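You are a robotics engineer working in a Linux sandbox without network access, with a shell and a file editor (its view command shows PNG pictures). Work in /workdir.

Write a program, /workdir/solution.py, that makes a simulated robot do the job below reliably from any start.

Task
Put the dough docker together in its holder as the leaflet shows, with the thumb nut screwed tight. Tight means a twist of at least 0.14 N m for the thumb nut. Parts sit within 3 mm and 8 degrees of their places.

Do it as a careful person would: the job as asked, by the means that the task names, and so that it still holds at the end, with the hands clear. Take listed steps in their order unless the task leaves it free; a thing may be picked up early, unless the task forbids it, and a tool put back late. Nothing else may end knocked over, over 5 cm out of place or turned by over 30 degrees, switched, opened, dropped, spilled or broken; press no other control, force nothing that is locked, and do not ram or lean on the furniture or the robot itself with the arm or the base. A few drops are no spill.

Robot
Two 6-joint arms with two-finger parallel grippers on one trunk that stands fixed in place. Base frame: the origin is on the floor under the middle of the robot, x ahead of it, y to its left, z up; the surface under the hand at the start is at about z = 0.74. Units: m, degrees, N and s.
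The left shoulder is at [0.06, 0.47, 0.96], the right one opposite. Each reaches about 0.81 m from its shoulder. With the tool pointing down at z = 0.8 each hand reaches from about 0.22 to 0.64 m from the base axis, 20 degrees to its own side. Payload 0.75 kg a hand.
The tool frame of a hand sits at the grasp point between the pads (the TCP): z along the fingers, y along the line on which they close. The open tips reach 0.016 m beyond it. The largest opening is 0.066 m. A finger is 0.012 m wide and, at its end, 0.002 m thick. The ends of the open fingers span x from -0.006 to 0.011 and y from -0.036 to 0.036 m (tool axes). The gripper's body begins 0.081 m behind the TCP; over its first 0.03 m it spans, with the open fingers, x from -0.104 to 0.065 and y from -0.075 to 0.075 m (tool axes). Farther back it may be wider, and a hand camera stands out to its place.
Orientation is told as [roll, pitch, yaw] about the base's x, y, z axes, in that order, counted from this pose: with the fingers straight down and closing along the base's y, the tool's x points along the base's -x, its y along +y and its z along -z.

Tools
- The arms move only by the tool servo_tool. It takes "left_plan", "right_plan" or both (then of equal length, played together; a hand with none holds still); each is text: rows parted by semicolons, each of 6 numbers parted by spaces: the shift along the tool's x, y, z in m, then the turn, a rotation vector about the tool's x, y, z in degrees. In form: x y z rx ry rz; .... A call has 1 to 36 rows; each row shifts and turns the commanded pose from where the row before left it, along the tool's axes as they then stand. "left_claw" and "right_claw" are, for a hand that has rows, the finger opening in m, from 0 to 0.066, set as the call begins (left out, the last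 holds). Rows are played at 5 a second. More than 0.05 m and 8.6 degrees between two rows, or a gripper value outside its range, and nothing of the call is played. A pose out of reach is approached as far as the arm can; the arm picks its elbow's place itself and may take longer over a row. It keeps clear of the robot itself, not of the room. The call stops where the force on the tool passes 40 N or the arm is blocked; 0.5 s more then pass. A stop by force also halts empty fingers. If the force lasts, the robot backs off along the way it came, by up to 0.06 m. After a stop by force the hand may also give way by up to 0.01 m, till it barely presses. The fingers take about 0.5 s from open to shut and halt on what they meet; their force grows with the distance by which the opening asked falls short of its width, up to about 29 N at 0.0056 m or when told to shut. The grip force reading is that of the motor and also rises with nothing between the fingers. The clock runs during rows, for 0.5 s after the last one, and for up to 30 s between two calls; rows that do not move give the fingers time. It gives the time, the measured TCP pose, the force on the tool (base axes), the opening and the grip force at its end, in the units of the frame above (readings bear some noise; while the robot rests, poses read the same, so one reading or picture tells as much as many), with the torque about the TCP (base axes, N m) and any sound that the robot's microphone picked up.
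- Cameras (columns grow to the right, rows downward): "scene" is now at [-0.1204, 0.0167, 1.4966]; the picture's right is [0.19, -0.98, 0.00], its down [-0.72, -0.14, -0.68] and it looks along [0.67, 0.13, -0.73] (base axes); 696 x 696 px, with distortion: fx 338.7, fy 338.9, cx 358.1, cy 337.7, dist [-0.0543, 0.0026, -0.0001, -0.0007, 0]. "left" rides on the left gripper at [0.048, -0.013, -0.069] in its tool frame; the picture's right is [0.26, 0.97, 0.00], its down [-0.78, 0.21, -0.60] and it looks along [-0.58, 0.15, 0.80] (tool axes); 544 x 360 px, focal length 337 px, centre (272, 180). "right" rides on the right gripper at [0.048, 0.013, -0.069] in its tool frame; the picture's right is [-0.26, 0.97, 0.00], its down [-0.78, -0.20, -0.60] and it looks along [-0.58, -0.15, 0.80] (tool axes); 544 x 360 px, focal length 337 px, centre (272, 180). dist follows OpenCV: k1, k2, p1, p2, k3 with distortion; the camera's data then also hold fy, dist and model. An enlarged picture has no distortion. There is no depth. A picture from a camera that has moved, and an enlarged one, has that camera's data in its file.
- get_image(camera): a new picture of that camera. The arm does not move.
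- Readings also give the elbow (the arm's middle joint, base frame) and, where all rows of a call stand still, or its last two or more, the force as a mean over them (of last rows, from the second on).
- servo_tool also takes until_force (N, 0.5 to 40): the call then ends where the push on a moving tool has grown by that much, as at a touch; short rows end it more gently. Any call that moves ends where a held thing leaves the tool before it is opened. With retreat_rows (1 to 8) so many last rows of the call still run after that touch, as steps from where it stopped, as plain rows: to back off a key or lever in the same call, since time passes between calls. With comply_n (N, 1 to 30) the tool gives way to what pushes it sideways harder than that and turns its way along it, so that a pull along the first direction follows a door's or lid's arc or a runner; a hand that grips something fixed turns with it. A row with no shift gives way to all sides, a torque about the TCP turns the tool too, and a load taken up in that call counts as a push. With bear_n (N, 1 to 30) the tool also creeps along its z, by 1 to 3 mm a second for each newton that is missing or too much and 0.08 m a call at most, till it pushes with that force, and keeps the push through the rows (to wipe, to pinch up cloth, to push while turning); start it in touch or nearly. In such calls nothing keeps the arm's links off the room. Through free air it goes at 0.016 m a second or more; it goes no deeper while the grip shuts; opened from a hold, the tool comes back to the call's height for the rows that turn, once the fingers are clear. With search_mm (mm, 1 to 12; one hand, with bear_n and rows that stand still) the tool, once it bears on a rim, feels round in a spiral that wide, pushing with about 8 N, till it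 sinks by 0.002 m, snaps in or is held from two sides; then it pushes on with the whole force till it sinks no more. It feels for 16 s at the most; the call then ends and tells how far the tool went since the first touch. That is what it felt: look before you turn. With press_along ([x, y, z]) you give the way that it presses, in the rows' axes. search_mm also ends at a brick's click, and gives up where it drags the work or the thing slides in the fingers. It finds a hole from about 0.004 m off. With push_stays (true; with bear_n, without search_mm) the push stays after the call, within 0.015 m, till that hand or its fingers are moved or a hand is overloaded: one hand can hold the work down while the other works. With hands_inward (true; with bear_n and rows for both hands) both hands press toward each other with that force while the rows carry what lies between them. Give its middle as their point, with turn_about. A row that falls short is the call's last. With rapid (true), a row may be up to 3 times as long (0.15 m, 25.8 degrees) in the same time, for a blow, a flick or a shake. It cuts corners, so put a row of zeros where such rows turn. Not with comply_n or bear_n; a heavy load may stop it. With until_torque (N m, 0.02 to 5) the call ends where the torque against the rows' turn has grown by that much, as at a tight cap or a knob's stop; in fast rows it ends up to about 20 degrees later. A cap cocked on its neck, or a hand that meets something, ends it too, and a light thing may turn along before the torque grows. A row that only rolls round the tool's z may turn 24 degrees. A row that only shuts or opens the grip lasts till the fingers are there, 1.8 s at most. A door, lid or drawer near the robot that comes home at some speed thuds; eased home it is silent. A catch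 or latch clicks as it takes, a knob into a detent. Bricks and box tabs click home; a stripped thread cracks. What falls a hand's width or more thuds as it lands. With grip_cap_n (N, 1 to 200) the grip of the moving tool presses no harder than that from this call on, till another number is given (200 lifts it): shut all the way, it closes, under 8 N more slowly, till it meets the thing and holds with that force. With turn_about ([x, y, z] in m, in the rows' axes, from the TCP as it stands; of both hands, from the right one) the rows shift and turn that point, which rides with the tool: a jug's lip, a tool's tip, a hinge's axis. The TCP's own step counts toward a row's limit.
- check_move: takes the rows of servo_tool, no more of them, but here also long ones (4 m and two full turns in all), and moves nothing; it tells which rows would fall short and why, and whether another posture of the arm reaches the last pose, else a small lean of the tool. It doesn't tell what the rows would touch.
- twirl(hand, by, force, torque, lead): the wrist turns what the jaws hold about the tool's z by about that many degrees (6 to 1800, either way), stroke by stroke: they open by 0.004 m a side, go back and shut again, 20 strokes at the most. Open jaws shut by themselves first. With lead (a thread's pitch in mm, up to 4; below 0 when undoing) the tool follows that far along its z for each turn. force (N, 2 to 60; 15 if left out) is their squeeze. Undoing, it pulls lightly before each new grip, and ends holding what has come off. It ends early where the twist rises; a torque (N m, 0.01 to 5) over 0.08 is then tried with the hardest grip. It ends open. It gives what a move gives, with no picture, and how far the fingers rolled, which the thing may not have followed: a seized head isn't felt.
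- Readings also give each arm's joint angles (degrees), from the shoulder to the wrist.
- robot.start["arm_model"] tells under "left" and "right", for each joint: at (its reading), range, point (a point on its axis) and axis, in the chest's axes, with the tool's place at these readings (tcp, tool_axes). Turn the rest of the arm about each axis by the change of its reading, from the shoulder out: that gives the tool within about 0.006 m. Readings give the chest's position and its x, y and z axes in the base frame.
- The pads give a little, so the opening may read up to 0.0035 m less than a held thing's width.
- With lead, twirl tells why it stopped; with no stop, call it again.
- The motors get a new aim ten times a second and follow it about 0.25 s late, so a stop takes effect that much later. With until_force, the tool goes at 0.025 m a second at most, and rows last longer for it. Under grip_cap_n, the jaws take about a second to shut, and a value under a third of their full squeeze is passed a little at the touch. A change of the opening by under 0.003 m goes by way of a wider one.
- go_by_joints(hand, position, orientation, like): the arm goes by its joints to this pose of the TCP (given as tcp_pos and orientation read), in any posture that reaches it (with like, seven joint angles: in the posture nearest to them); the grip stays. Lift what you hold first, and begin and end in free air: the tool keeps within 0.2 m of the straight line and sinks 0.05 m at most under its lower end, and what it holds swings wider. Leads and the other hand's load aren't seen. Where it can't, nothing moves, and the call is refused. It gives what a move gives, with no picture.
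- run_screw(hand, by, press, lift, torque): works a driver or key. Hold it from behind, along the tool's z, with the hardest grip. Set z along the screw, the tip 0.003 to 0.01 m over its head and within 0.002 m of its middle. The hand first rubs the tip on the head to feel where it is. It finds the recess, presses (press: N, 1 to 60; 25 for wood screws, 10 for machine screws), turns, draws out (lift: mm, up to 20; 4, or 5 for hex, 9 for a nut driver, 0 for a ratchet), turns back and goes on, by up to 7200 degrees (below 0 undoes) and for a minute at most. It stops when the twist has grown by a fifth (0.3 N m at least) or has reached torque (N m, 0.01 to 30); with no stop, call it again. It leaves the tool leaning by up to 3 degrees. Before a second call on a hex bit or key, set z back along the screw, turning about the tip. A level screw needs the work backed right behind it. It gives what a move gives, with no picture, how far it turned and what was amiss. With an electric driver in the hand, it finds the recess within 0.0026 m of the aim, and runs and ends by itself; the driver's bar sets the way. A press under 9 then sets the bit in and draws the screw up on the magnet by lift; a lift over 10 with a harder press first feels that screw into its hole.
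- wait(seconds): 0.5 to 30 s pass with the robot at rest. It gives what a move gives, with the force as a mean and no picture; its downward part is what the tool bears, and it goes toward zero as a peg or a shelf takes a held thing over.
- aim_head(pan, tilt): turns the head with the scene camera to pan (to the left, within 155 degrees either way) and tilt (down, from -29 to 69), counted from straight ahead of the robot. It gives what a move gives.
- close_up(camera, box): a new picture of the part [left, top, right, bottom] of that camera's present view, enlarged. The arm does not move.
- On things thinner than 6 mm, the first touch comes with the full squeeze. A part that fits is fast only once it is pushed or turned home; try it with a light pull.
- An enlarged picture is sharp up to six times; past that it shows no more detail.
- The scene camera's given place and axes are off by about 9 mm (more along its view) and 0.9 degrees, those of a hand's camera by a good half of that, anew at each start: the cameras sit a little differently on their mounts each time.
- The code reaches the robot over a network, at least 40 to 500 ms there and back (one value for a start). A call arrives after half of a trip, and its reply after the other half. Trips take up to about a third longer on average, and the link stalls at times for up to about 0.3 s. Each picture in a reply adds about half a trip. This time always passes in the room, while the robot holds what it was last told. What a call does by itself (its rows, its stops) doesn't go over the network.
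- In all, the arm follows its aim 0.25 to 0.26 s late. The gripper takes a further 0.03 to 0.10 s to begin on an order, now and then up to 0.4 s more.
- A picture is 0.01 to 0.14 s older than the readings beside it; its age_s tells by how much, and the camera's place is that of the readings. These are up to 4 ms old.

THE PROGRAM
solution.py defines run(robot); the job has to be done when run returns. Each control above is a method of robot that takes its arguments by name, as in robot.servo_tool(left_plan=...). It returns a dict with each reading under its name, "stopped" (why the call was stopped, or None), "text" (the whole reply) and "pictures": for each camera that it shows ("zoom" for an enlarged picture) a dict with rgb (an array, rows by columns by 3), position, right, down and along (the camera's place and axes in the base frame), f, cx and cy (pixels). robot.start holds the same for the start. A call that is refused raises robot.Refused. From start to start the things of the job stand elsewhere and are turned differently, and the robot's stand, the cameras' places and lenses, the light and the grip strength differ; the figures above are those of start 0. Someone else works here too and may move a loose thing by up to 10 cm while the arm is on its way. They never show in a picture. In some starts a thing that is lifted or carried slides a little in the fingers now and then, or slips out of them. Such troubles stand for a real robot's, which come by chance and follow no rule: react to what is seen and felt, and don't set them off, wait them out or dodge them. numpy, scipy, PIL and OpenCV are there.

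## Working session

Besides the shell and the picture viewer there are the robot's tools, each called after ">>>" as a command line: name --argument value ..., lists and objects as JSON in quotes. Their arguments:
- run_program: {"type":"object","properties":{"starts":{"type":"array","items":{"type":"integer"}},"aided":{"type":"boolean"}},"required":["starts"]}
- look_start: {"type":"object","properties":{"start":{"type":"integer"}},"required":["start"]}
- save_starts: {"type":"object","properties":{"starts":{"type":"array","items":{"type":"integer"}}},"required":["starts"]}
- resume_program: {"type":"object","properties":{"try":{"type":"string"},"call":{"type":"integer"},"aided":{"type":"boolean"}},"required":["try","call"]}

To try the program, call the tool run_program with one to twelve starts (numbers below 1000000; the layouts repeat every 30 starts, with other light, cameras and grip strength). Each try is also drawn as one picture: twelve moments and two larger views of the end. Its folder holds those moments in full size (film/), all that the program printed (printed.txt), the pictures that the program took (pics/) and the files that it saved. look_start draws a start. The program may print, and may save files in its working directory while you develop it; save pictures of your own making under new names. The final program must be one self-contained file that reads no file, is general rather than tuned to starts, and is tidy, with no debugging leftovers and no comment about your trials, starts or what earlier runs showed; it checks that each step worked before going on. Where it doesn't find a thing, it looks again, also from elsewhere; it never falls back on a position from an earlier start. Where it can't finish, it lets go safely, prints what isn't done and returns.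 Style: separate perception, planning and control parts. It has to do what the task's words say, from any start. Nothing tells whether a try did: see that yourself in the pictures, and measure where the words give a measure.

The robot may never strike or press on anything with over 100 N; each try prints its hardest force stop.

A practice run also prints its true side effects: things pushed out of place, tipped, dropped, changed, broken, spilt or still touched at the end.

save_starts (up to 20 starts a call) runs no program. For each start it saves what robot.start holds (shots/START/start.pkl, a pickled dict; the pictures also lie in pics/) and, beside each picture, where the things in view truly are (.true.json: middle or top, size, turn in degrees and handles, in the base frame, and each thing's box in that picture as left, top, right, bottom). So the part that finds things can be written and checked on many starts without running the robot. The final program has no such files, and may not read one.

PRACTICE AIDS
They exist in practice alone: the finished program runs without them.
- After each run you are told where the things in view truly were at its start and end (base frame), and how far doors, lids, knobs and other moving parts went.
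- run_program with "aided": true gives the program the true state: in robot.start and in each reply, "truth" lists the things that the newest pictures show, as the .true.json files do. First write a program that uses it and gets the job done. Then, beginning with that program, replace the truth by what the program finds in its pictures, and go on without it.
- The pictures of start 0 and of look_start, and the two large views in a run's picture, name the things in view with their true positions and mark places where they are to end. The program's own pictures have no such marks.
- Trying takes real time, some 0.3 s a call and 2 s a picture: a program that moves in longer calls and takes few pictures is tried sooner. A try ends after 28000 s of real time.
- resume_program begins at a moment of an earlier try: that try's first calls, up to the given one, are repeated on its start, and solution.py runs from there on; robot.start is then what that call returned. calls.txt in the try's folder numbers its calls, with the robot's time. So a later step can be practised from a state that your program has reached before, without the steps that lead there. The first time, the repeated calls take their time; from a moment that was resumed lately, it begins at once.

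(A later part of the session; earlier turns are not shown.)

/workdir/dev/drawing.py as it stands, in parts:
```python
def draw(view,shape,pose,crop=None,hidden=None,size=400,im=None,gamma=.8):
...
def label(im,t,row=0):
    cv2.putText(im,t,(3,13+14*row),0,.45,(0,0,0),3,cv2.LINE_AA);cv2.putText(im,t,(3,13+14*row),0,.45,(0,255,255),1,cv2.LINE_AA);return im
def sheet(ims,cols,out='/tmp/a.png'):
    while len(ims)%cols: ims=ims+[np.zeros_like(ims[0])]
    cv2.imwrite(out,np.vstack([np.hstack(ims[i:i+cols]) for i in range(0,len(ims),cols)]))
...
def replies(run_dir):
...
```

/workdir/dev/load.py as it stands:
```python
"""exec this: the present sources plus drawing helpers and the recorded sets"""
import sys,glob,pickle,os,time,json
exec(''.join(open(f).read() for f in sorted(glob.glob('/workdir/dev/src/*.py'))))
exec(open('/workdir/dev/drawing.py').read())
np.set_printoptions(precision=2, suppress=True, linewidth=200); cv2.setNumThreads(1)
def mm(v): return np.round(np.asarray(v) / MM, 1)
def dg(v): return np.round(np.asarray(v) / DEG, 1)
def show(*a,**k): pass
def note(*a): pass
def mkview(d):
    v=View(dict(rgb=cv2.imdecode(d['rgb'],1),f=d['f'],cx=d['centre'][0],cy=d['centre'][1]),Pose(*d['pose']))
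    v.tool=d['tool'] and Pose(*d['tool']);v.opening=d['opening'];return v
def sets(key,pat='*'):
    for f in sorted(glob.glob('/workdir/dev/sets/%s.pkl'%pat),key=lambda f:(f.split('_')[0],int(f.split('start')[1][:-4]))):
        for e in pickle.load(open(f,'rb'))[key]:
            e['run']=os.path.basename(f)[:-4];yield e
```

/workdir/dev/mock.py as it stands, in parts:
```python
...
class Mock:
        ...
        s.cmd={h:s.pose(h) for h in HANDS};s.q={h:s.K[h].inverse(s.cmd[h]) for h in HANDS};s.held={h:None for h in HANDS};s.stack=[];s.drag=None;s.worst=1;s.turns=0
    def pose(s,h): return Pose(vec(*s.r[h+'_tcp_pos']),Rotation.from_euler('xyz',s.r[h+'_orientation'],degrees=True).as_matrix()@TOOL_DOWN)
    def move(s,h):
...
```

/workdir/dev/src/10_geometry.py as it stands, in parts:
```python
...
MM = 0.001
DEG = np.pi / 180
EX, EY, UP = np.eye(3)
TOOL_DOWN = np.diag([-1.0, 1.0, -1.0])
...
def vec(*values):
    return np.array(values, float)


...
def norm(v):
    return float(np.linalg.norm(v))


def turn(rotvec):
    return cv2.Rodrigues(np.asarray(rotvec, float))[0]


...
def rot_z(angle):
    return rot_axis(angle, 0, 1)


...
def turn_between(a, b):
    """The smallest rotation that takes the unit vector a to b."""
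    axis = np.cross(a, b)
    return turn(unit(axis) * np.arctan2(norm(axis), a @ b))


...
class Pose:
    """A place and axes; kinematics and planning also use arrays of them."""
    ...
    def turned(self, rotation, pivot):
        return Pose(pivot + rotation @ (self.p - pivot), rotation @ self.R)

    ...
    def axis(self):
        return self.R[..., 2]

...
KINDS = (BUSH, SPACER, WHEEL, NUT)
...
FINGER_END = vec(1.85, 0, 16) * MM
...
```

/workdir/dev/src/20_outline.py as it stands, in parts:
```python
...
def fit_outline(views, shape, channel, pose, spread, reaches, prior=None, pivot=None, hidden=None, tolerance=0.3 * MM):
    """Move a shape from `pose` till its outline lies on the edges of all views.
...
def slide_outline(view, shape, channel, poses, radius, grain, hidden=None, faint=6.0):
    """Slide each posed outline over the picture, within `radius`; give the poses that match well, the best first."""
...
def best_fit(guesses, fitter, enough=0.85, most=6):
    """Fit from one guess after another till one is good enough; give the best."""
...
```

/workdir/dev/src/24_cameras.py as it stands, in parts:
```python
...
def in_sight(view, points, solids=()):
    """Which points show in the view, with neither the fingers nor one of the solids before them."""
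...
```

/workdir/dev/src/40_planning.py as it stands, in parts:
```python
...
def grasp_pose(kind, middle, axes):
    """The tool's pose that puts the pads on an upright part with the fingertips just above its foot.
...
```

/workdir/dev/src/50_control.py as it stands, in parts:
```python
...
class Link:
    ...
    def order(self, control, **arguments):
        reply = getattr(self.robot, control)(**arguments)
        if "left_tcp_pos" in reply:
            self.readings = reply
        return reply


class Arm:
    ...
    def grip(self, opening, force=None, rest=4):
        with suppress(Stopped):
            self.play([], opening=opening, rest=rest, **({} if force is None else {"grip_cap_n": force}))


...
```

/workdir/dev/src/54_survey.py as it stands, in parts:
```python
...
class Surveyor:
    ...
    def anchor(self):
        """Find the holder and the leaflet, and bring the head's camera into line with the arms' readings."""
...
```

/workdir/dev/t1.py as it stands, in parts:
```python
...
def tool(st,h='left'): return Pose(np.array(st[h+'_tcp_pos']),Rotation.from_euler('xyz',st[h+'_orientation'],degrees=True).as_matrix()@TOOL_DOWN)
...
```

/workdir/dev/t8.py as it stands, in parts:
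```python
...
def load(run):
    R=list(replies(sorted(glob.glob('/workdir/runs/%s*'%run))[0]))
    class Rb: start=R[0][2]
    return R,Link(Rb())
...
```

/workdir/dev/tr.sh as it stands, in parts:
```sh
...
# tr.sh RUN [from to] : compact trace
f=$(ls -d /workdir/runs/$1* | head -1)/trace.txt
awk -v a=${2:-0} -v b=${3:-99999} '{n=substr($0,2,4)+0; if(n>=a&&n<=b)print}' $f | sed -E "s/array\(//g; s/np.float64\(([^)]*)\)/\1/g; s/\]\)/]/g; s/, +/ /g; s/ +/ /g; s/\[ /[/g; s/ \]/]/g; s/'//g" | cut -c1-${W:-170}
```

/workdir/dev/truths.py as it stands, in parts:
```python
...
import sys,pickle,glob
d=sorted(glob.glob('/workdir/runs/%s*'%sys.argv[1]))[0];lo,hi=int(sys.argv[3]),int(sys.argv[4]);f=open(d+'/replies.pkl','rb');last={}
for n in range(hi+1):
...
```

View /tmp/a.png

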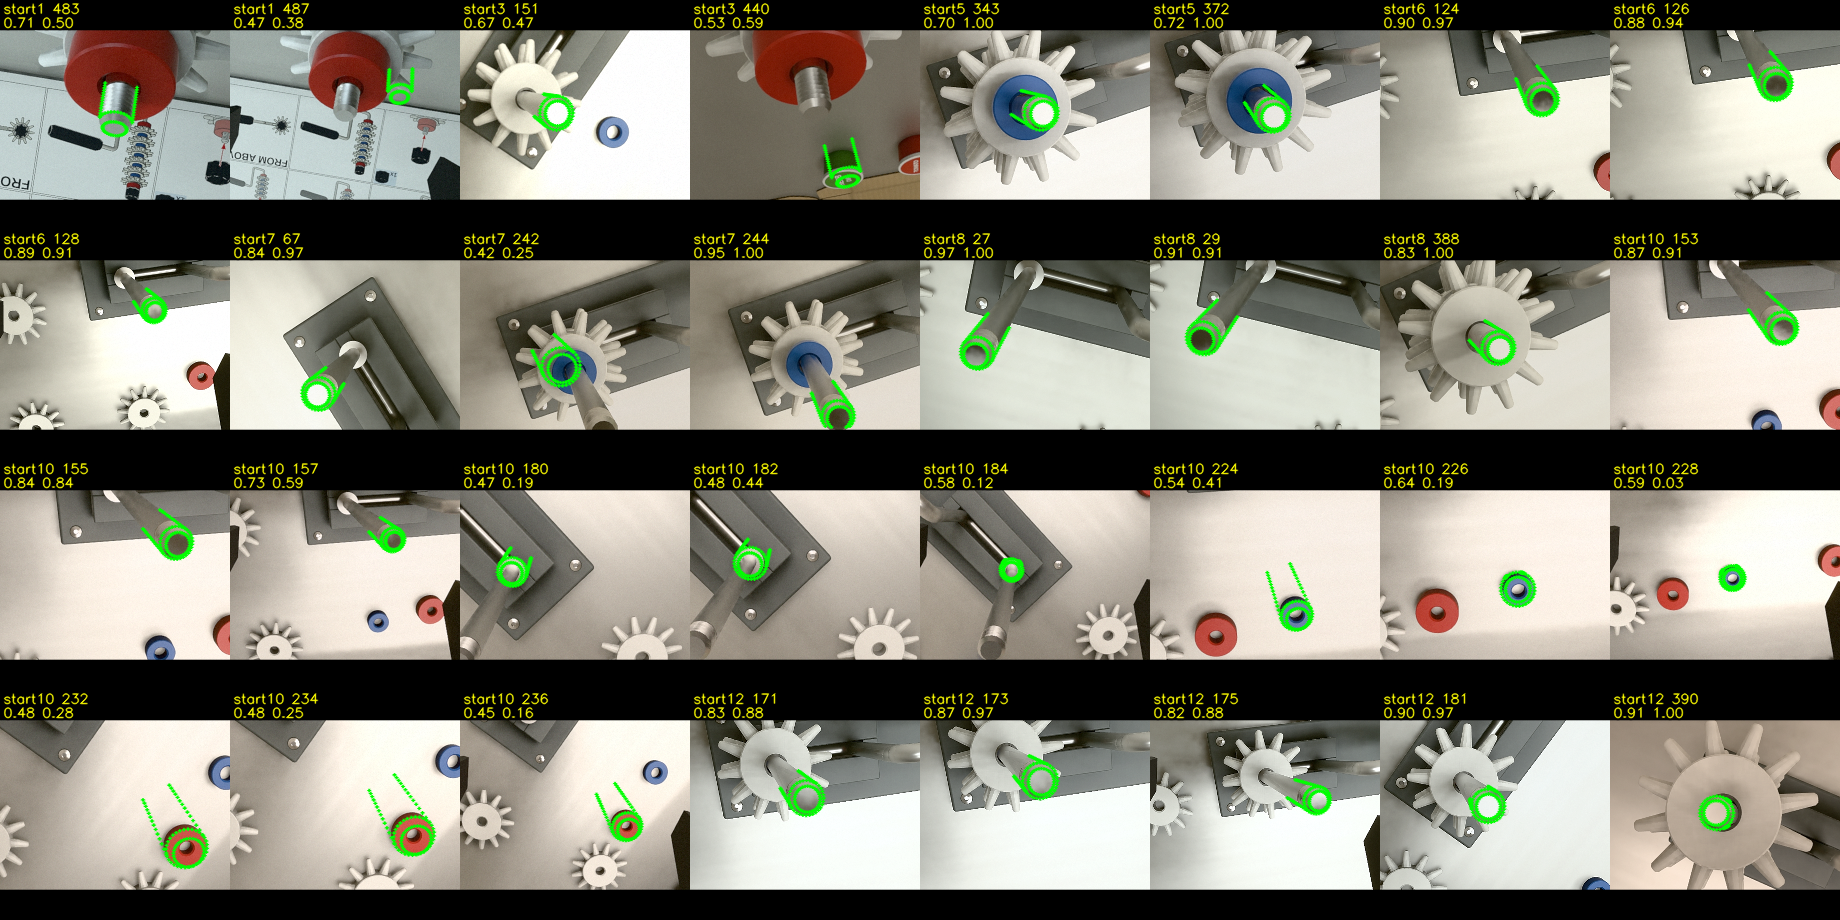

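```bash
cd /workdir; cat > dev/t21.py <<'EOF'
exec(open('/workdir/dev/load.py').read())
def leaning(pose, most, count, pivot):
    leans = np.linspace(-most, most, count)
    return [pose.turned(turn(vec(a, b, 0)), pivot) for a in leans for b in leans]
def fit_holder2(view, guesses, doubt, tilt_doubt):
    def fitter(pose):
        pose = slide_outline(view, holder_shape, "shade", leaning(pose, 7*DEG, 7, pose.out(vec(80,0,10)*MM)), 4*MM, 1.5*MM, behind_fingers)[0]
        return fit_outline([view], holder_shape, "shade", pose, [doubt] * 3 + [tilt_doubt, tilt_doubt, 0.1],
                           vec(5, 3, 2, 1.5, 1.5) * MM, hidden=behind_fingers, tolerance=0.8 * MM)
    return best_fit(slide_outline(view, holder_shape, "shade", guesses, doubt, 1.5 * MM, behind_fingers), fitter)
ims=[]
for e in sets('holder'):
    v=mkview(e['view']);holder=Pose(*e['guess'])
    F=[t for t in e['truth'] if t['name']=='docker frame'];true=vec(F[0]['centre'][0],F[0]['centre'][1]+.096,.74) if F else holder.p*np.nan
    if in_sight(v, holder.out(vec((0, 0, 0), (80, 0, 0), (160, 0, 0)) * MM)).sum() < 2: continue
    guesses = [Pose(holder.p + k * UP, holder.R @ rot_z(yaw * DEG)) for k in (0, -0.015, 0.015) for yaw in (0, -5, 5)]
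    out=[]
    for fn in (fit_holder,fit_holder2):
        t=time.time();f=fn(v,guesses,.06,.06);t=time.time()-t
        if f.pose is None: out.append('none');continue
        piv=v.tool.out(FINGER_END);tr=piv+turn_between(f.pose.axis,UP)@(f.pose.p-piv)
        out.append('%.2f ax%.2f h%.2f raw %s trued %s lean %s %.1fs'%(f.support,f.groups.get('axle',-1),f.groups.get('handle',-1),np.round(mm(f.pose.p-true)),np.round(mm(tr-true)),dg(f.pose.axis[:2]),t))
    print(e['run'][4:],e['n'],' | '.join(out))
    if f.pose: ims.append(label(draw(v,holder_shape,f.pose,crop=(v.size/2,v.size.max()),hidden=behind_fingers,size=300),'%s %d %.2f'%(e['run'][4:],e['n'],f.support)))
sheet(ims[:30],6)
EOF
python3 dev/t21.py
```

```text
start1 14 0.87 ax-1.00 h0.91 raw [ 6. 10. -1.] trued [ 4.  2. -3.] lean [-0.6 -1.7] 0.8s | 0.87 ax-1.00 h0.91 raw [ 6. 10. -1.] trued [ 4.  2. -3.] lean [-0.6 -1.7] 0.9s
start1 25 0.72 ax0.50 h0.53 raw [nan nan nan] trued [nan nan nan] lean [ 1.2 -0.9] 0.8s | 0.72 ax0.50 h0.56 raw [nan nan nan] trued [nan nan nan] lean [ 1.2 -0.9] 1.6s
start1 28 0.78 ax0.67 h0.50 raw [2. 7. 6.] trued [12.  2. -0.] lean [ 2.2 -1. ] 0.8s | 0.76 ax0.17 h0.47 raw [3. 6. 6.] trued [9. 3. 1.] lean [ 1.4 -0.9] 1.6s
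start1 31 0.70 ax0.42 h0.93 raw [nan nan nan] trued [nan nan nan] lean [ 1.4 -0.2] 0.8s | 0.70 ax0.17 h0.87 raw [nan nan nan] trued [nan nan nan] lean [1.4 1.2] 1.5s
start1 33 0.67 ax0.10 h0.59 raw [nan nan nan] trued [nan nan nan] lean [-0.6 -0.6] 0.8s | 0.65 ax0.30 h0.56 raw [nan nan nan] trued [nan nan nan] lean [6.9 0.4] 1.6s
start3 13 0.69 ax0.65 h0.22 raw [-1. -8. -8.] trued [ -4.  -5. -10.] lean [-0.6  0.6] 0.8s | 0.63 ax0.55 h0.31 raw [-1. -6. -6.] trued [ -2. -17.  -0.] lean [-0.3 -2.5] 1.6s
start4 13 0.72 ax0.15 h0.75 raw [ 3.  2. -6.] trued [-2. 12. -5.] lean [-1.1  2.2] 0.8s | 0.70 ax0.15 h0.94 raw [4. 0. 2.] trued [ -2. -16.   2.] lean [-1.2 -3.5] 1.6s
start4 20 0.57 ax0.75 h0.47 raw [-10.  16.  10.] trued [-14.   7.  -3.] lean [-0.8 -2. ] 0.8s | 0.58 ax0.80 h0.47 raw [-10.  17.  10.] trued [-14.   7.  -3.] lean [-0.8 -2. ] 1.4s
start4 70 0.73 ax0.85 h0.38 raw [nan nan nan] trued [nan nan nan] lean [-0.8 -2.6] 0.6s | 0.68 ax0.80 h0.38 raw [nan nan nan] trued [nan nan nan] lean [-0.9 -0.8] 1.1s
start4 432 0.69 ax0.42 h0.97 raw [-18.  31.  -8.] trued [-25.  16. -24.] lean [-1.4 -2.9] 0.6s | 0.61 ax0.40 h0.56 raw [-18.   9.   3.] trued [-21.  15.  12.] lean [-0.8  1.5] 1.3s
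start4 435 0.59 ax0.35 h0.12 raw [nan nan nan] trued [nan nan nan] lean [ 0.6 -0.5] 0.5s | 0.62 ax0.24 h0.25 raw [nan nan nan] trued [nan nan nan] lean [ 4.8 -1. ] 0.9s
start4 438 0.67 ax0.30 h0.50 raw [-13.  13.   7.] trued [-11.   5.  -1.] lean [ 0.4 -1.9] 0.6s | 0.69 ax0.30 h0.50 raw [-13.  13.   7.] trued [-13.   4.  -2.] lean [ 0.1 -2.1] 1.1s
start4 440 0.70 ax0.30 h0.81 raw [-16.  16.  -2.] trued [ -5.  -9. -20.] lean [ 2.4 -5.3] 0.6s | 0.70 ax0.30 h0.78 raw [-16.  16.  -2.] trued [ -5.  -9. -20.] lean [ 2.4 -5.3] 1.1s
start4 442 0.66 ax0.40 h0.75 raw [-14.  16.   7.] trued [-10.  10.   1.] lean [ 1.  -1.4] 0.5s | 0.63 ax0.40 h0.71 raw [-14.  16.  19.] trued [-10.  -8.  -5.] lean [ 0.9 -5.3] 1.0s
start4 444 0.56 ax0.30 h0.88 raw [-12.  15.  -5.] trued [ -2.   5. -12.] lean [ 1.9 -2.2] 0.5s | 0.54 ax0.25 h0.84 raw [-12.  14.  -4.] trued [-6. 12. -5.] lean [ 1.2 -0.5] 1.1s
start4 447 0.57 ax0.45 h0.28 raw [nan nan nan] trued [nan nan nan] lean [0.2 4.4] 0.6s | 0.56 ax0.35 h0.22 raw [nan nan nan] trued [nan nan nan] lean [-1.6  4.6] 1.1s
start4 450 0.74 ax0.40 h0.84 raw [-15.  15.   3.] trued [ -9.  -1. -11.] lean [ 1.4 -3.5] 0.6s | 0.74 ax0.45 h0.84 raw [-15.  15.   3.] trued [ -9.  -1. -11.] lean [ 1.4 -3.5] 1.2s
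start4 457 0.55 ax0.30 h0.97 raw [-13.  15.   2.] trued [ -5.  -2. -10.] lean [ 1.6 -3.5] 0.7s | 0.57 ax0.45 h0.91 raw [-13.  16.   0.] trued [  0. -16. -20.] lean [ 2.7 -6.5] 1.3s
start4 459 0.63 ax0.20 h0.59 raw [-14.   7.  11.] trued [-4. 18. 20.] lean [2.4 2.6] 0.7s | 0.60 ax0.35 h0.78 raw [-14.  11.   6.] trued [-11.   3.  -1.] lean [ 0.7 -1.8] 1.2s
start4 462 0.61 ax0.30 h0.41 raw [nan nan nan] trued [nan nan nan] lean [-0.1  0.4] 0.6s | 0.60 ax0.40 h0.38 raw [nan nan nan] trued [nan nan nan] lean [-1.   4.3] 1.1s
start4 465 0.70 ax0.25 h0.53 raw [-15.  13.   5.] trued [-13.   6.  -1.] lean [ 0.3 -1.6] 0.6s | 0.69 ax0.25 h0.50 raw [-15.  13.   5.] trued [-14.   6.  -1.] lean [ 0.3 -1.6] 1.2s
start4 467 0.69 ax0.25 h0.50 raw [-15.  15.  12.] trued [-18.   7.   2.] lean [-0.6 -1.7] 0.6s | 0.66 ax0.29 h0.59 raw [-15.  18.  11.] trued [-15.   5.  -6.] lean [ 0.  -2.6] 1.1s
start4 469 0.56 ax0.35 h0.78 raw [-13.  17.   3.] trued [-8.  3. -8.] lean [ 1.2 -3. ] 0.6s | 0.60 ax0.40 h1.00 raw [-13.  18.   1.] trued [ -4.  -3. -15.] lean [ 1.9 -4.5] 1.2s
start4 471 0.67 ax0.15 h0.50 raw [-14.  11.   6.] trued [-14.   4.  -1.] lean [ 0.1 -1.7] 0.6s | 0.67 ax0.15 h0.50 raw [-14.  12.   6.] trued [-14.   4.  -1.] lean [ 0.1 -1.8] 1.1s
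start4 473 0.77 ax-1.00 h0.75 raw [-20.   6.  -1.] trued [-11.  -1.  -7.] lean [ 2.1 -1.5] 0.6s | 0.69 ax-1.00 h0.75 raw [-19.   6.   7.] trued [-10. -13.  -8.] lean [ 2.2 -4.3] 1.1s
start4 480 0.70 ax0.30 h0.59 raw [-12.  11.   6.] trued [-13.   4.  -1.] lean [-0.2 -1.7] 0.6s | 0.68 ax0.30 h0.50 raw [-12.  11.   6.] trued [-13.   4.   0.] lean [-0.3 -1.6] 1.2s
start4 482 0.61 ax0.15 h0.52 raw [-16.  12.  25.] trued [-13.  -6.   8.] lean [ 0.6 -4.2] 0.6s | 0.51 ax0.35 h0.19 raw [-16.  22.   8.] trued [-2. 36. 26.] lean [3.3 3.1] 1.4s
start4 484 0.61 ax0.25 h0.50 raw [-15.  12.   6.] trued [-19.  13.   7.] lean [-0.8  0.2] 0.8s | 0.71 ax0.30 h0.50 raw [-15.  14.  10.] trued [-18.   5.  -1.] lean [-0.6 -2. ] 1.2s
start4 486 0.75 ax0.17 h0.56 raw [-18.  12.   6.] trued [-15.   1.  -4.] lean [ 0.6 -2.2] 0.7s | 0.76 ax0.36 h0.62 raw [-18.  12.   6.] trued [-14.   1.  -5.] lean [ 1.  -2.3] 1.2s
start4 488 0.71 ax0.36 h0.50 raw [-15.  14.  11.] trued [-19.   6.  -2.] lean [-0.9 -1.9] 0.6s | 0.71 ax0.36 h0.50 raw [-15.  14.  11.] trued [-19.   5.  -2.] lean [-0.9 -2. ] 1.2s
start4 491 0.60 ax0.40 h0.00 raw [nan nan nan] trued [nan nan nan] lean [0.5 0.6] 0.6s | 0.62 ax0.50 h0.34 raw [nan nan nan] trued [nan nan nan] lean [ 5.5 -0.2] 1.2s
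start4 494 0.73 ax0.35 h0.50 raw [-15.  12.   7.] trued [-15.   4.  -1.] lean [-0.  -1.7] 0.6s | 0.74 ax0.40 h0.50 raw [-15.  12.   7.] trued [-15.   3.  -2.] lean [-0.  -1.8] 1.2s
start4 496 0.70 ax0.30 h0.59 raw [-14.  11.   6.] trued [-13.   3.  -1.] lean [ 0.2 -1.7] 0.7s | 0.71 ax0.25 h0.69 raw [-14.  11.   6.] trued [-13.   0.  -3.] lean [ 0.3 -2.4] 1.3s
start5 14 0.78 ax0.95 h0.84 raw [ 2. 12. -6.] trued [ 2.  5. -6.] lean [-0.1 -1.7] 0.6s | 0.66 ax0.70 h0.56 raw [ 1. 12. -9.] trued [ 30.  10. -12.] lean [ 6.4 -0.5] 1.5s
start5 21 0.80 ax0.45 h0.88 raw [ 23. -16. -17.] trued [ 7. -2. -8.] lean [-3.2  2.8] 0.8s | 0.80 ax0.35 h0.88 raw [ 23. -16. -17.] trued [ 7. -2. -8.] lean [-3.2  2.8] 1.6s
start5 23 0.80 ax0.45 h0.97 raw [ 24. -16. -12.] trued [ 6.  0. -4.] lean [-3.9  3.6] 0.8s | 0.80 ax0.55 h0.88 raw [ 24. -16. -12.] trued [ 6. -0. -4.] lean [-3.8  3.5] 1.6s
start5 26 0.68 ax0.95 h0.25 raw [nan nan nan] trued [nan nan nan] lean [ 1.  -1.4] 0.9s | 0.65 ax0.10 h0.56 raw [nan nan nan] trued [nan nan nan] lean [-0.  -1.5] 1.5s
start5 367 0.55 ax0.35 h0.62 raw [ 11. -16. -23.] trued [  6. -14. -19.] lean [-1.1  0.4] 0.8s | 0.62 ax0.35 h0.91 raw [  8. -16. -37.] trued [  2.   6. -10.] lean [-1.3  4.4] 1.5s
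start5 383 0.64 ax0.35 h0.53 raw [nan nan nan] trued [nan nan nan] lean [ 0.4 -1. ] 0.8s | 0.60 ax0.30 h0.62 raw [nan nan nan] trued [nan nan nan] lean [ 6.1 -4.7] 1.4s
start5 386 0.59 ax0.30 h0.97 raw [ 17. -14. -24.] trued [ 3.  4. -8.] lean [-2.8  3.6] 0.7s | 0.60 ax0.30 h0.81 raw [ 17. -13. -26.] trued [  0.  -2. -13.] lean [-3.4  2.3] 1.4s
start5 399 0.57 ax0.45 h0.19 raw [-4.  7. -9.] trued [-7.  2. -6.] lean [-0.5 -1. ] 0.8s | 0.54 ax0.50 h0.31 raw [-4.  9. -8.] trued [ -7. -15.   8.] lean [-0.5 -5.3] 1.3s
start5 402 0.57 ax0.40 h0.62 raw [ 25. -15. -23.] trued [ 18. -10. -22.] lean [-1.4  1. ] 0.9s | 0.62 ax0.45 h0.94 raw [ 25. -16. -20.] trued [12.  4. -9.] lean [-2.5  4.1] 1.6s
start5 404 0.65 ax0.40 h0.97 raw [ 10. -16. -30.] trued [  1.  -3. -15.] lean [-2.   2.7] 0.8s | 0.77 ax0.40 h0.88 raw [ 10. -18. -32.] trued [ 1.  3. -8.] lean [-1.8  4.5] 1.5s
start5 406 0.73 ax0.30 h0.84 raw [ 23. -16. -18.] trued [ 6.  8. -1.] lean [-3.4  4.8] 0.8s | 0.73 ax0.30 h0.84 raw [ 23. -16. -15.] trued [ 6.  2. -3.] lean [-3.5  3.5] 1.5s
start5 409 0.60 ax0.45 h0.19 raw [nan nan nan] trued [nan nan nan] lean [-1. -1.] 0.8s | 0.62 ax0.40 h0.62 raw [nan nan nan] trued [nan nan nan] lean [-3.6  0. ] 1.6s
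start5 411 0.63 ax0.50 h0.06 raw [nan nan nan] trued [nan nan nan] lean [-0.4  0.7] 0.8s | 0.65 ax0.50 h0.56 raw [nan nan nan] trued [nan nan nan] lean [-3.1 -3. ] 1.5s
start6 14 0.70 ax0.40 h0.88 raw [ 1.  8. -8.] trued [-0. 16. -7.] lean [-0.3  1.6] 0.8s | 0.77 ax0.85 h0.94 raw [ 1.  7. -4.] trued [-1.  0. -4.] lean [-0.4 -1.4] 1.6s
start6 25 0.65 ax0.85 h0.59 raw [-3. 19. 13.] trued [ 0.  5. -3.] lean [ 0.8 -3.1] 0.8s | 0.65 ax0.85 h0.59 raw [-3. 19. 13.] trued [ 0.  5. -3.] lean [ 0.8 -3.1] 1.3s
start7 13 0.62 ax0.35 h0.09 raw [ -9. -21.   2.] trued [-9. -8. -3.] lean [0.  2.9] 0.8s | 0.58 ax0.15 h0.47 raw [ -8. -21.   2.] trued [-43. -19.  -1.] lean [-8.   0.6] 1.5s
start7 15 0.81 ax0.50 h0.67 raw [-11. -22.   1.] trued [ 15.  -0. -11.] lean [5.7 4.6] 0.6s | 0.90 ax0.95 h-1.00 raw [-11. -21.   2.] trued [-5. -5. -4.] lean [1.3 3.6] 0.7s
start7 25 0.80 ax0.31 h0.94 raw [-15.  13.  12.] trued [-2.  4.  4.] lean [ 3. -2.] 0.6s | 0.79 ax0.31 h0.88 raw [-15.  13.  12.] trued [-2.  4.  4.] lean [ 3.  -2.1] 1.1s
start7 266 0.71 ax-1.00 h0.62 raw [nan nan nan] trued [nan nan nan] lean [ 1.  -0.4] 0.6s | 0.69 ax-1.00 h0.41 raw [nan nan nan] trued [nan nan nan] lean [ 1.5 -1.6] 1.2s
start7 269 0.67 ax0.80 h0.12 raw [nan nan nan] trued [nan nan nan] lean [0.2 1.8] 0.7s | 0.67 ax0.55 h0.31 raw [nan nan nan] trued [nan nan nan] lean [-1.8  4.5] 1.3s
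start7 272 0.72 ax0.90 h0.47 raw [-10.  15.  20.] trued [-6.  5.  4.] lean [ 1.2 -2.5] 0.8s | 0.72 ax0.90 h0.47 raw [-10.  15.  20.] trued [-5.  5.  4.] lean [ 1.2 -2.5] 1.4s
start7 274 0.59 ax0.45 h0.94 raw [-15.  15.  12.] trued [-8. -0. -6.] lean [ 1.4 -3.5] 0.7s | 0.58 ax0.45 h0.94 raw [-15.  15.  12.] trued [-8. -1. -6.] lean [ 1.4 -3.6] 1.4s
start7 277 0.73 ax0.39 h0.43 raw [nan nan nan] trued [nan nan nan] lean [-0.5  1.9] 0.8s | 0.74 ax0.50 h0.40 raw [nan nan nan] trued [nan nan nan] lean [4.8 3.2] 1.3s
start7 279 0.74 ax0.80 h0.56 raw [nan nan nan] trued [nan nan nan] lean [-0.2  4. ] 0.7s | 0.74 ax0.80 h0.56 raw [nan nan nan] trued [nan nan nan] lean [-0.2  4.1] 1.1s
start7 282 0.60 ax-1.00 h0.69 raw [-13.  17.  18.] trued [-5.  4. -3.] lean [ 1.9 -2.9] 0.7s | 0.59 ax-1.00 h0.66 raw [-12.  18.  25.] trued [ -3.  -6. -12.] lean [ 2.1 -5.5] 1.1s
start7 311 0.54 ax0.50 h0.78 raw [-19.  16.  -3.] trued [-16.   8. -12.] lean [ 0.7 -1.7] 0.7s | 0.60 ax0.45 h0.81 raw [-18.  13.  12.] trued [-7. -1. -4.] lean [ 2.2 -2.8] 1.3s
start8 14 0.77 ax0.75 h0.81 raw [ 5.  1. -6.] trued [ 1. -3. -5.] lean [-0.9 -1.1] 0.7s | 0.58 ax0.30 h0.34 raw [ 4.  1. -9.] trued [ 33.   9. -12.] lean [6.5 1.7] 1.4s
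start8 22 0.90 ax0.62 h-1.00 raw [ 10.  10. -11.] trued [ 8. -0. -6.] lean [-0.4 -2.1] 0.3s | 0.85 ax0.25 h-1.00 raw [ 11.  10. -10.] trued [-9. -3. -6.] lean [-4.3 -2.9] 1.0s
start9 13 0.79 ax1.00 h0.50 raw [-10.   4.  -4.] trued [-2. -0. -1.] lean [ 1.6 -0.9] 0.8s | 0.80 ax1.00 h0.56 raw [-10.   4.  -3.] trued [-2. -0. -1.] lean [ 1.6 -1. ] 1.4s
start9 20 0.79 ax-1.00 h0.91 raw [ 1. -8. -9.] trued [0. 3. 1.] lean [-0.2  2.3] 0.6s | 0.78 ax-1.00 h0.87 raw [ 1. -8. -9.] trued [0. 3. 2.] lean [-0.2  2.4] 1.2s
start10 14 0.68 ax0.30 h0.69 raw [  4.  20. -10.] trued [  0.  18. -10.] lean [-0.9 -0.3] 0.8s | 0.72 ax0.90 h0.87 raw [ 5. 19. -7.] trued [-1.  5. -9.] lean [-1.2 -3. ] 1.5s
start10 25 0.77 ax1.00 h0.84 raw [  9.  -5. -12.] trued [10.  3. -0.] lean [0.1 1.8] 0.7s | 0.77 ax1.00 h0.84 raw [  9.  -6. -12.] trued [10.  3.  0.] lean [0.1 1.9] 1.4s
start12 13 0.65 ax0.20 h0.53 raw [10.  9. -6.] trued [ 3.  7. -6.] lean [-1.6 -0.3] 0.8s | 0.53 ax0.35 h0.62 raw [ 13.   5. -18.] trued [  7.  19. -23.] lean [-1.4  2.9] 1.5s
start12 20 0.62 ax0.69 h0.69 raw [21. 10. -6.] trued [11. 10. -4.] lean [-2.2 -0.1] 0.8s | 0.62 ax0.69 h0.72 raw [21. 10. -6.] trued [11. 10. -4.] lean [-2.2 -0.1] 1.5s
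start15 13 0.81 ax0.95 h0.59 raw [-3.  7. -5.] trued [ 7.  4. -1.] lean [ 2.3 -0.7] 0.8s | 0.66 ax0.35 h0.16 raw [-3.  7. -5.] trued [-10.   4.  -5.] lean [-1.6 -0.7] 1.4s
start15 19 0.69 ax0.45 h0.16 raw [nan nan nan] trued [nan nan nan] lean [ 0.6 -0.1] 0.8s | 0.70 ax0.30 h0.66 raw [nan nan nan] trued [nan nan nan] lean [-2.8  0.4] 1.5s
start15 136 0.72 ax0.60 h0.09 raw [nan nan nan] trued [nan nan nan] lean [1.1 0. ] 0.7s | 0.65 ax0.40 h0.62 raw [nan nan nan] trued [nan nan nan] lean [-2.7 -3.6] 1.5s
start15 159 0.73 ax0.55 h0.47 raw [ 18.  -3. -12.] trued [ 4.  8. -1.] lean [-3.3  2.4] 0.7s | 0.72 ax0.55 h0.44 raw [ 19.  -3. -12.] trued [ 4.  8. -1.] lean [-3.4  2.4] 1.5s
start15 181 0.70 ax0.25 h0.53 raw [ 19.  -2. -10.] trued [16.  9.  2.] lean [-0.7  2.7] 0.7s | 0.75 ax0.50 h0.53 raw [ 19.  -2. -11.] trued [ 4.  8. -2.] lean [-3.5  2.1] 1.5s
start15 200 0.65 ax0.20 h0.50 raw [ 19.  -7. -14.] trued [15.  6.  1.] lean [-0.9  2.7] 0.8s | 0.70 ax0.80 h0.66 raw [ 19.  -4. -10.] trued [  3.  -5. -12.] lean [-3.2 -0.2] 1.5s
start17 13 0.61 ax0.25 h0.50 raw [ 13. -10.  -1.] trued [18. -7. -2.] lean [1.1 0.6] 0.7s | 0.79 ax0.85 h0.80 raw [ 14. -10.   1.] trued [-11. -11.   5.] lean [-5.5 -0.4] 1.4s
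start17 16 0.76 ax0.75 h0.91 raw [ -4. -15. -12.] trued [  3.  -7. -11.] lean [1.5 1.8] 0.8s | 0.75 ax0.80 h0.84 raw [ -4. -15. -12.] trued [  3.  -7. -11.] lean [1.5 1.6] 1.5s
start17 22 0.85 ax0.25 h-1.00 raw [ 13. -18.   4.] trued [  5. -13.  -1.] lean [-1.7  1.1] 0.5s | 0.94 ax0.89 h-1.00 raw [ 13. -18.   3.] trued [-11.  -9.  -8.] lean [-5.1  2. ] 0.5s
start17 125 0.57 ax0.30 h0.69 raw [ -7.   4. -18.] trued [ -6. -10. -31.] lean [ 0.2 -2.7] 0.8s | 0.57 ax0.30 h0.69 raw [ -7.   4. -19.] trued [ -6.  -8. -30.] lean [ 0.2 -2.3] 1.5s
start17 128 0.64 ax0.75 h0.03 raw [nan nan nan] trued [nan nan nan] lean [-0.8  0.1] 0.8s | 0.67 ax0.35 h0.69 raw [nan nan nan] trued [nan nan nan] lean [2.3 0.4] 1.5s
start17 131 0.74 ax0.95 h0.62 raw [nan nan nan] trued [nan nan nan] lean [2.7 1.3] 0.6s | 0.75 ax1.00 h0.54 raw [nan nan nan] trued [nan nan nan] lean [2.8 1.3] 1.3s
start17 133 0.54 ax0.30 h0.66 raw [ -2. -11. -10.] trued [ 8. -5. -3.] lean [2.  1.4] 0.8s | 0.49 ax0.35 h0.44 raw [ -2. -11.   3.] trued [  7. -26.  -7.] lean [ 2.  -3.2] 1.5s
start17 135 0.65 ax0.55 h0.91 raw [ -0.  -9. -10.] trued [11. -8. -9.] lean [2.6 0.3] 0.8s | 0.66 ax0.30 h0.94 raw [ -0.  -9. -11.] trued [ 12.  -9. -10.] lean [2.6 0. ] 1.3s
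start17 137 0.74 ax-1.00 h0.97 raw [  1. -14. -15.] trued [ 16. -13. -11.] lean [3.2 0.2] 0.4s | 0.75 ax-1.00 h0.97 raw [  1. -13. -15.] trued [ 16. -14. -11.] lean [ 3.2 -0.1] 1.1s
start17 139 0.86 ax-1.00 h0.84 raw [ -1. -10.  -6.] trued [ 9. -9. -5.] lean [2.2 0.4] 0.5s | 0.86 ax-1.00 h0.88 raw [ -1. -10.  -4.] trued [  9. -16.  -8.] lean [ 2.2 -1.1] 0.6s
start17 141 0.78 ax0.20 h1.00 raw [ -5.  10. -14.] trued [  0.   4. -22.] lean [ 1.  -1.2] 0.5s | 0.70 ax0.12 h0.00 raw [ -5.  15. -20.] trued [-30.   3. -27.] lean [-5.  -2.2] 1.2s
start17 155 0.88 ax0.33 h-1.00 raw [nan nan nan] trued [nan nan nan] lean [-3.3  0.6] 0.4s | 0.92 ax1.00 h-1.00 raw [nan nan nan] trued [nan nan nan] lean [-4.   1.1] 0.5s
start17 158 0.53 ax0.47 h0.62 raw [ -0. -12. -13.] trued [10. -4. -4.] lean [2.1 1.5] 0.7s | 0.50 ax0.36 h0.50 raw [ -3. -13.  19.] trued [  4. -42.  -4.] lean [ 1.5 -6.4] 1.5s
start17 160 0.61 ax0.25 h0.91 raw [ -7.   4. -15.] trued [ -4.  -3. -23.] lean [ 0.6 -1.5] 0.8s | 0.61 ax0.25 h0.91 raw [ -7.   4. -15.] trued [ -4.  -3. -23.] lean [ 0.6 -1.5] 1.5s
start17 162 0.67 ax0.25 h0.50 raw [ -1.  -9. -10.] trued [ 6. -1. -1.] lean [1.7 1.9] 0.8s | 0.67 ax0.25 h0.50 raw [ -1.  -9. -10.] trued [ 6. -1. -1.] lean [1.7 1.9] 1.5s
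start17 164 0.59 ax0.30 h0.75 raw [ -2.  -8. -20.] trued [11.  8. -4.] lean [2.8 3.4] 0.7s | 0.59 ax0.30 h0.75 raw [ -2.  -9. -20.] trued [11.  8. -4.] lean [2.8 3.5] 1.3s
start17 166 0.55 ax0.15 h0.91 raw [  0. -14. -13.] trued [12. -9. -7.] lean [2.3 1. ] 0.7s | 0.59 ax0.35 h1.00 raw [  0. -14. -13.] trued [ 15. -22. -14.] lean [ 3.  -1.7] 1.5s
start17 168 0.65 ax0.35 h0.47 raw [ -2. -13.  10.] trued [ -1. -18.   6.] lean [ 0.3 -1. ] 0.8s | 0.65 ax0.55 h0.38 raw [ -2. -12.  10.] trued [  8. -22.   3.] lean [ 2. -2.] 1.5s
start17 170 0.55 ax0.25 h0.84 raw [  2. -13.  -9.] trued [11. -9. -5.] lean [2.  0.8] 0.8s | 0.50 ax0.00 h0.62 raw [  2. -13.  -9.] trued [8. 1. 1.] lean [1.4 3.1] 1.5s
start17 202 0.63 ax0.86 h0.50 raw [nan nan nan] trued [nan nan nan] lean [3.3 0.4] 0.7s | 0.62 ax0.86 h0.50 raw [nan nan nan] trued [nan nan nan] lean [3.3 0.4] 1.1s
start17 204 0.76 ax-1.00 h0.81 raw [-1. -9. -4.] trued [ 6. -8. -3.] lean [1.7 0.2] 0.4s | 0.63 ax-1.00 h0.73 raw [ -4.  -6. -40.] trued [ 19.  17. -20.] lean [4.6 4.5] 0.9s
start17 206 0.69 ax0.50 h0.72 raw [-4. -9. -9.] trued [ 4. -3. -5.] lean [1.8 1.3] 0.6s | 0.67 ax0.50 h0.69 raw [-4. -9. -9.] trued [ 4. -5. -6.] lean [1.8 0.9] 1.2s
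start17 208 0.73 ax-1.00 h0.53 raw [ 1. -8. -9.] trued [ 8. -0. -2.] lean [1.4 1.7] 0.5s | 0.72 ax-1.00 h0.50 raw [ 1. -8. -9.] trued [ 8. -1. -2.] lean [1.5 1.5] 1.1s
start17 210 0.69 ax0.45 h0.50 raw [ -0. -11.  -9.] trued [8. 0. 2.] lean [1.7 2.3] 0.8s | 0.66 ax0.35 h0.53 raw [ -1. -10.  -4.] trued [ 7. -8. -3.] lean [1.7 0.3] 1.5s
start17 212 0.67 ax0.00 h0.59 raw [-0. -8. -9.] trued [ 8. -1. -3.] lean [1.8 1.4] 0.6s | 0.66 ax-1.00 h0.56 raw [-1. -8. -3.] trued [  7. -10.  -6.] lean [ 1.7 -0.5] 1.3s
start17 214 0.65 ax0.20 h0.81 raw [ -0. -11. -11.] trued [10. -3. -5.] lean [2.  1.7] 0.8s | 0.64 ax0.15 h0.84 raw [ -0. -11. -10.] trued [10. -6. -6.] lean [2.  1.1] 1.6s
start17 230 0.85 ax0.00 h-1.00 raw [ 12. -15.  -1.] trued [  6. -15.  -2.] lean [-1.3 -0. ] 0.5s | 0.86 ax0.50 h-1.00 raw [ 12. -15.  -1.] trued [ -6. -13.  -4.] lean [-3.9  0.4] 0.9s
start17 233 0.68 ax0.80 h0.56 raw [nan nan nan] trued [nan nan nan] lean [3.2 0.3] 0.7s | 0.67 ax0.80 h0.53 raw [nan nan nan] trued [nan nan nan] lean [3.2 0.3] 1.4s
start17 236 0.72 ax0.75 h0.69 raw [nan nan nan] trued [nan nan nan] lean [-3.7  0.6] 0.8s | 0.74 ax0.80 h0.72 raw [nan nan nan] trued [nan nan nan] lean [-3.8  0.7] 1.5s
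start17 239 0.61 ax0.50 h0.91 raw [-6.  4. -8.] trued [  2.   4. -10.] lean [1.6 0.2] 0.8s | 0.61 ax0.50 h0.81 raw [-6.  3. -8.] trued [ 2.  4. -9.] lean [1.6 0.2] 1.5s
start17 241 0.67 ax0.25 h0.50 raw [ -1.  -9. -10.] trued [ 7. -1. -3.] lean [1.7 1.7] 0.8s | 0.67 ax0.25 h0.50 raw [ -1.  -9. -10.] trued [ 7. -1. -3.] lean [1.7 1.6] 1.1s
start17 243 0.78 ax0.00 h0.50 raw [ -1.  -7. -10.] trued [7. 3. 2.] lean [1.6 2.2] 0.5s | 0.78 ax0.00 h0.50 raw [ -1.  -7. -10.] trued [7. 3. 2.] lean [1.6 2.2] 1.1s
start17 245 0.77 ax0.11 h1.00 raw [-1. -7. 13.] trued [  7. -24.  -5.] lean [ 1.8 -4. ] 0.5s | 0.75 ax0.50 h1.00 raw [-0. -6.  1.] trued [  7. -10.  -4.] lean [ 1.8 -0.9] 0.9s
start17 247 0.68 ax0.35 h0.50 raw [ -1.  -8. -10.] trued [ 7. -1. -3.] lean [1.7 1.5] 0.7s | 0.68 ax0.40 h0.50 raw [ -1.  -8. -10.] trued [ 7. -1. -3.] lean [1.7 1.4] 1.2s
start17 278 0.85 ax0.36 h-1.00 raw [  9. -17.   3.] trued [  8. -15.   2.] lean [-0.1  0.5] 0.3s | 0.91 ax1.00 h-1.00 raw [ 10. -18.   2.] trued [-23. -13.  -6.] lean [-7.4  1.1] 0.3s
start17 281 0.61 ax0.35 h0.81 raw [-7.  0. -8.] trued [ 2.  2. -8.] lean [2.1 0.4] 0.6s | 0.59 ax0.70 h0.50 raw [-7. -4. -4.] trued [8. 4. 3.] lean [3.3 1.7] 1.3s
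start17 283 0.73 ax0.00 h0.94 raw [  0.  -8. -15.] trued [ 13.  -9. -14.] lean [ 2.7 -0.1] 0.7s | 0.70 ax0.10 h0.88 raw [  0.  -7. -11.] trued [ 13. -21. -21.] lean [ 2.8 -3. ] 1.3s
start17 285 0.66 ax0.40 h0.75 raw [ 1. -6. -7.] trued [ 7. -4. -6.] lean [1.5 0.5] 0.7s | 0.67 ax0.50 h0.72 raw [ 1. -6. -8.] trued [ 8. -2. -4.] lean [1.5 1. ] 1.2s
start17 287 0.71 ax0.45 h0.53 raw [-2. -8. -9.] trued [ 6. -1. -3.] lean [1.7 1.5] 0.7s | 0.71 ax0.45 h0.50 raw [-2. -8. -8.] trued [ 6.  1. -1.] lean [1.7 1.9] 1.3s
start17 291 0.62 ax0.00 h0.50 raw [  2. -13.   5.] trued [  4. -12.   6.] lean [0.4 0.1] 0.7s | 0.60 ax0.25 h0.47 raw [  2. -14.  -9.] trued [ 6.  8. 10.] lean [0.8 4.8] 1.3s
start17 293 0.71 ax0.65 h0.94 raw [ -2.  -9. -16.] trued [ 11.  -5. -12.] lean [2.7 0.8] 0.8s | 0.62 ax0.30 h0.84 raw [ -2. -10. -21.] trued [10.  9. -4.] lean [2.7 4.1] 1.3s
start17 305 0.71 ax0.50 h0.66 raw [ 0. -9. -9.] trued [ 7. -1. -3.] lean [1.4 1.6] 0.6s | 0.71 ax0.50 h0.62 raw [ 0. -9. -9.] trued [ 7. -1. -3.] lean [1.4 1.7] 1.0s
start17 307 0.84 ax-1.00 h0.68 raw [ -7.  -6. -10.] trued [7. 1. 0.] lean [2.9 1.6] 0.4s | 0.84 ax-1.00 h0.68 raw [-7. -6. -9.] trued [7. 1. 0.] lean [2.9 1.7] 0.9s
start17 309 0.70 ax-1.00 h1.00 raw [ -0. -19. -13.] trued [  9. -12.  -6.] lean [2.1 1.5] 0.4s | 0.70 ax-1.00 h1.00 raw [ -0. -19. -13.] trued [  9. -12.  -6.] lean [2.1 1.5] 0.8s
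start17 312 0.82 ax0.20 h-1.00 raw [ 11. -18.   4.] trued [  8. -12.  -0.] lean [-0.6  1.4] 0.4s | 0.91 ax0.92 h-1.00 raw [ 11. -18.   3.] trued [-7. -7. -7.] lean [-4.   2.5] 0.4s
start17 315 0.69 ax0.50 h0.56 raw [ -2. -10.  -9.] trued [ 7. -4. -4.] lean [1.8 1.2] 0.6s | 0.68 ax0.45 h0.56 raw [ -2. -10.  -9.] trued [ 7. -4. -4.] lean [1.8 1.2] 1.1s
start17 317 0.65 ax0.50 h0.50 raw [  0. -10.  16.] trued [17.  4. 23.] lean [4.  3.2] 0.5s | 0.63 ax0.33 h0.50 raw [ -0. -11.  11.] trued [17. 13. 27.] lean [4.  5.5] 0.8s
start17 319 0.57 ax0.50 h1.00 raw [nan nan nan] trued [nan nan nan] lean [ 1.1 -1.4] 0.5s | 0.57 ax0.43 h1.00 raw [nan nan nan] trued [nan nan nan] lean [ 1.1 -1.4] 1.0s
start17 321 0.56 ax-1.00 h0.72 raw [nan nan nan] trued [nan nan nan] lean [ 1.1 -0.7] 0.5s | 0.56 ax-1.00 h0.69 raw [nan nan nan] trued [nan nan nan] lean [ 1.4 -0.6] 1.0s
start17 358 0.68 ax0.35 h0.53 raw [ -6.  -4. -10.] trued [ 3.  2. -2.] lean [2.  1.3] 0.6s | 0.68 ax0.85 h0.47 raw [ -6. -10.  -6.] trued [  8. -13.  -9.] lean [ 3.  -0.7] 1.3s
start17 361 0.67 ax0.50 h0.25 raw [  9. -11.  -6.] trued [  4. -21.   1.] lean [-0.9 -2.2] 0.4s | 0.67 ax0.65 h0.12 raw [  9. -11.  -5.] trued [  0. -15.  -3.] lean [-1.9 -0.8] 0.9s
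start17 364 0.65 ax0.30 h0.72 raw [-0. -7. -8.] trued [ 7. -2. -4.] lean [1.7 1.1] 0.6s | 0.66 ax0.05 h0.66 raw [-1. -7.  9.] trued [  6. -27. -10.] lean [ 1.7 -4.5] 1.0s
start17 366 0.70 ax0.30 h0.53 raw [-1. -8. -9.] trued [ 7.  0. -1.] lean [1.6 1.9] 0.6s | 0.70 ax0.30 h0.50 raw [-1. -9. -9.] trued [ 7.  1. -1.] lean [1.6 2.1] 1.1s
start17 368 0.56 ax0.15 h0.91 raw [ -5.   0. -10.] trued [  2.   2. -10.] lean [1.5 0.3] 0.7s | 0.57 ax0.15 h0.91 raw [ -5.   0. -10.] trued [  2.   1. -11.] lean [1.5 0.2] 1.2s
start17 370 0.69 ax0.29 h0.62 raw [ -1. -10.  -8.] trued [ 7. -2. -2.] lean [1.7 1.7] 0.4s | 0.69 ax0.33 h0.59 raw [ -1. -10.  -8.] trued [ 7. -2. -2.] lean [1.7 1.7] 0.9s
start17 372 0.70 ax0.13 h0.70 raw [-0. -7. 11.] trued [  7. -22.  -5.] lean [ 1.8 -3.6] 0.5s | 0.70 ax0.13 h0.70 raw [-0. -7. 11.] trued [  7. -23.  -6.] lean [ 1.8 -3.7] 1.0s
start17 375 0.60 ax0.25 h0.53 raw [ 15. -20.  -3.] trued [ -0.   3. -11.] lean [-3.3  4.8] 0.5s | 0.77 ax0.95 h0.68 raw [ 14. -18.   0.] trued [ -3. -13.  -3.] lean [-3.7  1.1] 1.0s
```

```bash
cd /workdir; cat > dev/t22.py <<'EOF'
exec(open('/workdir/dev/load.py').read())
import re
for d in sorted(glob.glob('/workdir/runs/020*'),key=lambda f:int(f.split('start')[1])):
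    f=open(d+'/replies.pkl','rb');truth={};E={'left':[],'right':[]};hand_at={};n=-1;frame=None
    while True:
        try: name,a,r=pickle.load(f);n+=1
        except EOFError: break
        if isinstance(r,str): continue
        if a.get('camera') in E: hand_at[n]=a['camera']
        T=r.get('truth') or []
        if T: last=T
        for t in T:
            if t['name']=='docker frame' and frame is None: frame=vec(t['centre'][0],t['centre'][1]+.096,.933)
        for h in E:
            if a.get(h+'_claw')==0 and a.get('grip_cap_n')==12 and r[h+'_width']>.015:
                p=Pose(vec(*r[h+'_tcp_pos']),Rotation.from_euler('xyz',r[h+'_orientation'],degrees=True).as_matrix()@TOOL_DOWN)
                c=[(norm(p.p-t['centre']),t) for t in last if t['name'] in [k.name for k in KINDS]]
                if not c: continue
                t=min(c,key=lambda x:x[0])[1];k=[k for k in KINDS if k.name==t['name']][0]
                E[h].append(p.p-grasp_pose(k,vec(*t['centre']),p.R).p)
    tips={h:[] for h in E}
    for l in open(d+'/trace.txt'):
        m=re.match(r'\[ *(\d+).*\]    axle \[(.*?)\]',l)
        if m: tips[hand_at[int(m[1])]].append(vec(*m[2].split())*MM-frame)
        m=re.match(r'\[ *(\d+).*\] holder \[(.*?)\]',l)
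        if m: anchor=vec(*m[2].split())*MM-frame
    s='%-8s anchor %-10s'%(d.split('_')[1],np.round(mm(anchor[:2])))
    for h in E:
        for nm,X in (('grip',E[h]),('tip',tips[h])):
            s+=' | %s %s '%(h[0],nm)+('%2d %-14s sd %-11s'%(len(X),np.round(mm(np.median(X,0))),np.round(mm(np.std(X,0)))) if X else ' '*32)
    print(s.replace('.',''))
EOF
python3 dev/t22.py
```

```text
start1   anchor [4 2]    | l grip 10 [2 2 1]     sd [1 1 1]  | l tip 13 [-1  3  0]  sd [1 0 1]  | r grip  7 [ 1 -2  3]  sd [2 3 2]  | r tip  6 [ 0 -6  2]  sd [2 0 1] 
start3   anchor [-4 -5]  | l grip  8 [-1 -2 -2]  sd [2 3 1]  | l tip  8 [-6 -1  1]  sd [2 1 1]  | r grip  8 [ 0 -2 -0]  sd [2 1 1]  | r tip 11 [-1 -5 -1]  sd [2 2 1] 
start4   anchor [-2 12]  | l grip  7 [ 4  1 -0]  sd [4 2 5]  | l tip  7 [ 6 -0 -4]  sd [0 0 0]  | r grip  7 [ 1 -3  1]  sd [3 2 2]  | r tip  6 [ 2 -1  3]  sd [1 0 3] 
start5   anchor [2 5]    | l grip  5 [ 2  2 -0]  sd [2 1 1]  | l tip  8 [ 7  6 -1]  sd [0 0 1]  | r grip 10 [-1 -0 -5]  sd [4 3 5]  | r tip 13 [ 4  4 -1]  sd [2 2 2] 
start6   anchor [-0 16]  | l grip 16 [-0  2 -2]  sd [3 2 2]  | l tip 18 [ 4  2 -2]  sd [2 1 2]  | r grip  3 [2 1 2]     sd [2 2 3]  | r tip                                 
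start7   anchor [15 -0]  | l grip                                  | l tip  1 [-9 -2  1]  sd [0 0 0]  | r grip  6 [ 5 -5  4]  sd [3 4 4]  | r tip 12 [ 1 -9  3]  sd [2 1 3] 
start8   anchor [ 1 -3]  | l grip  6 [ 0  2 -2]  sd [2 2 2]  | l tip  8 [ 7  0 -0]  sd [1 0 1]  | r grip  9 [-0  3 -5]  sd [3 3 3]  | r tip 12 [-2 10  3]  sd [2 1 2] 
start9   anchor [-2 -0]  | l grip 10 [ 1  3 -0]  sd [1 1 1]  | l tip 13 [-2  4  1]  sd [2 1 1]  | r grip  4 [2 2 1]     sd [3 2 2]  | r tip  4 [-4 -1 -0]  sd [0 0 1] 
start10  anchor [ 0 18]  | l grip  4 [ 1  5 -1]  sd [4 1 3]  | l tip  1 [-33   9  -6] sd [0 0 0]  | r grip  3 [ 1  1 -1]  sd [0 2 1]  | r tip                                 
start12  anchor [3 7]    | l grip 10 [-1 -2 -2]  sd [4 3 3]  | l tip 11 [ 3 -1 -4]  sd [1 1 2]  | r grip  6 [-1  5 -3]  sd [2 4 2]  | r tip  5 [-2  7  6]  sd [1 0 1] 
start15  anchor [7 4]    | l grip                                  | l tip                                  | r grip  4 [ 1  6 -2]  sd [1 3 0]  | r tip                                 
start17  anchor [ 3 -7]  | l grip  2 [-3 -2 -7]  sd [1 1 2]  | l tip  2 [ -2 -11   6] sd [3 3 2]  | r grip  4 [ 5 -8  1]  sd [1 2 3]  | r tip  5 [ 8 -7 -3]  sd [1 0 0] 
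```

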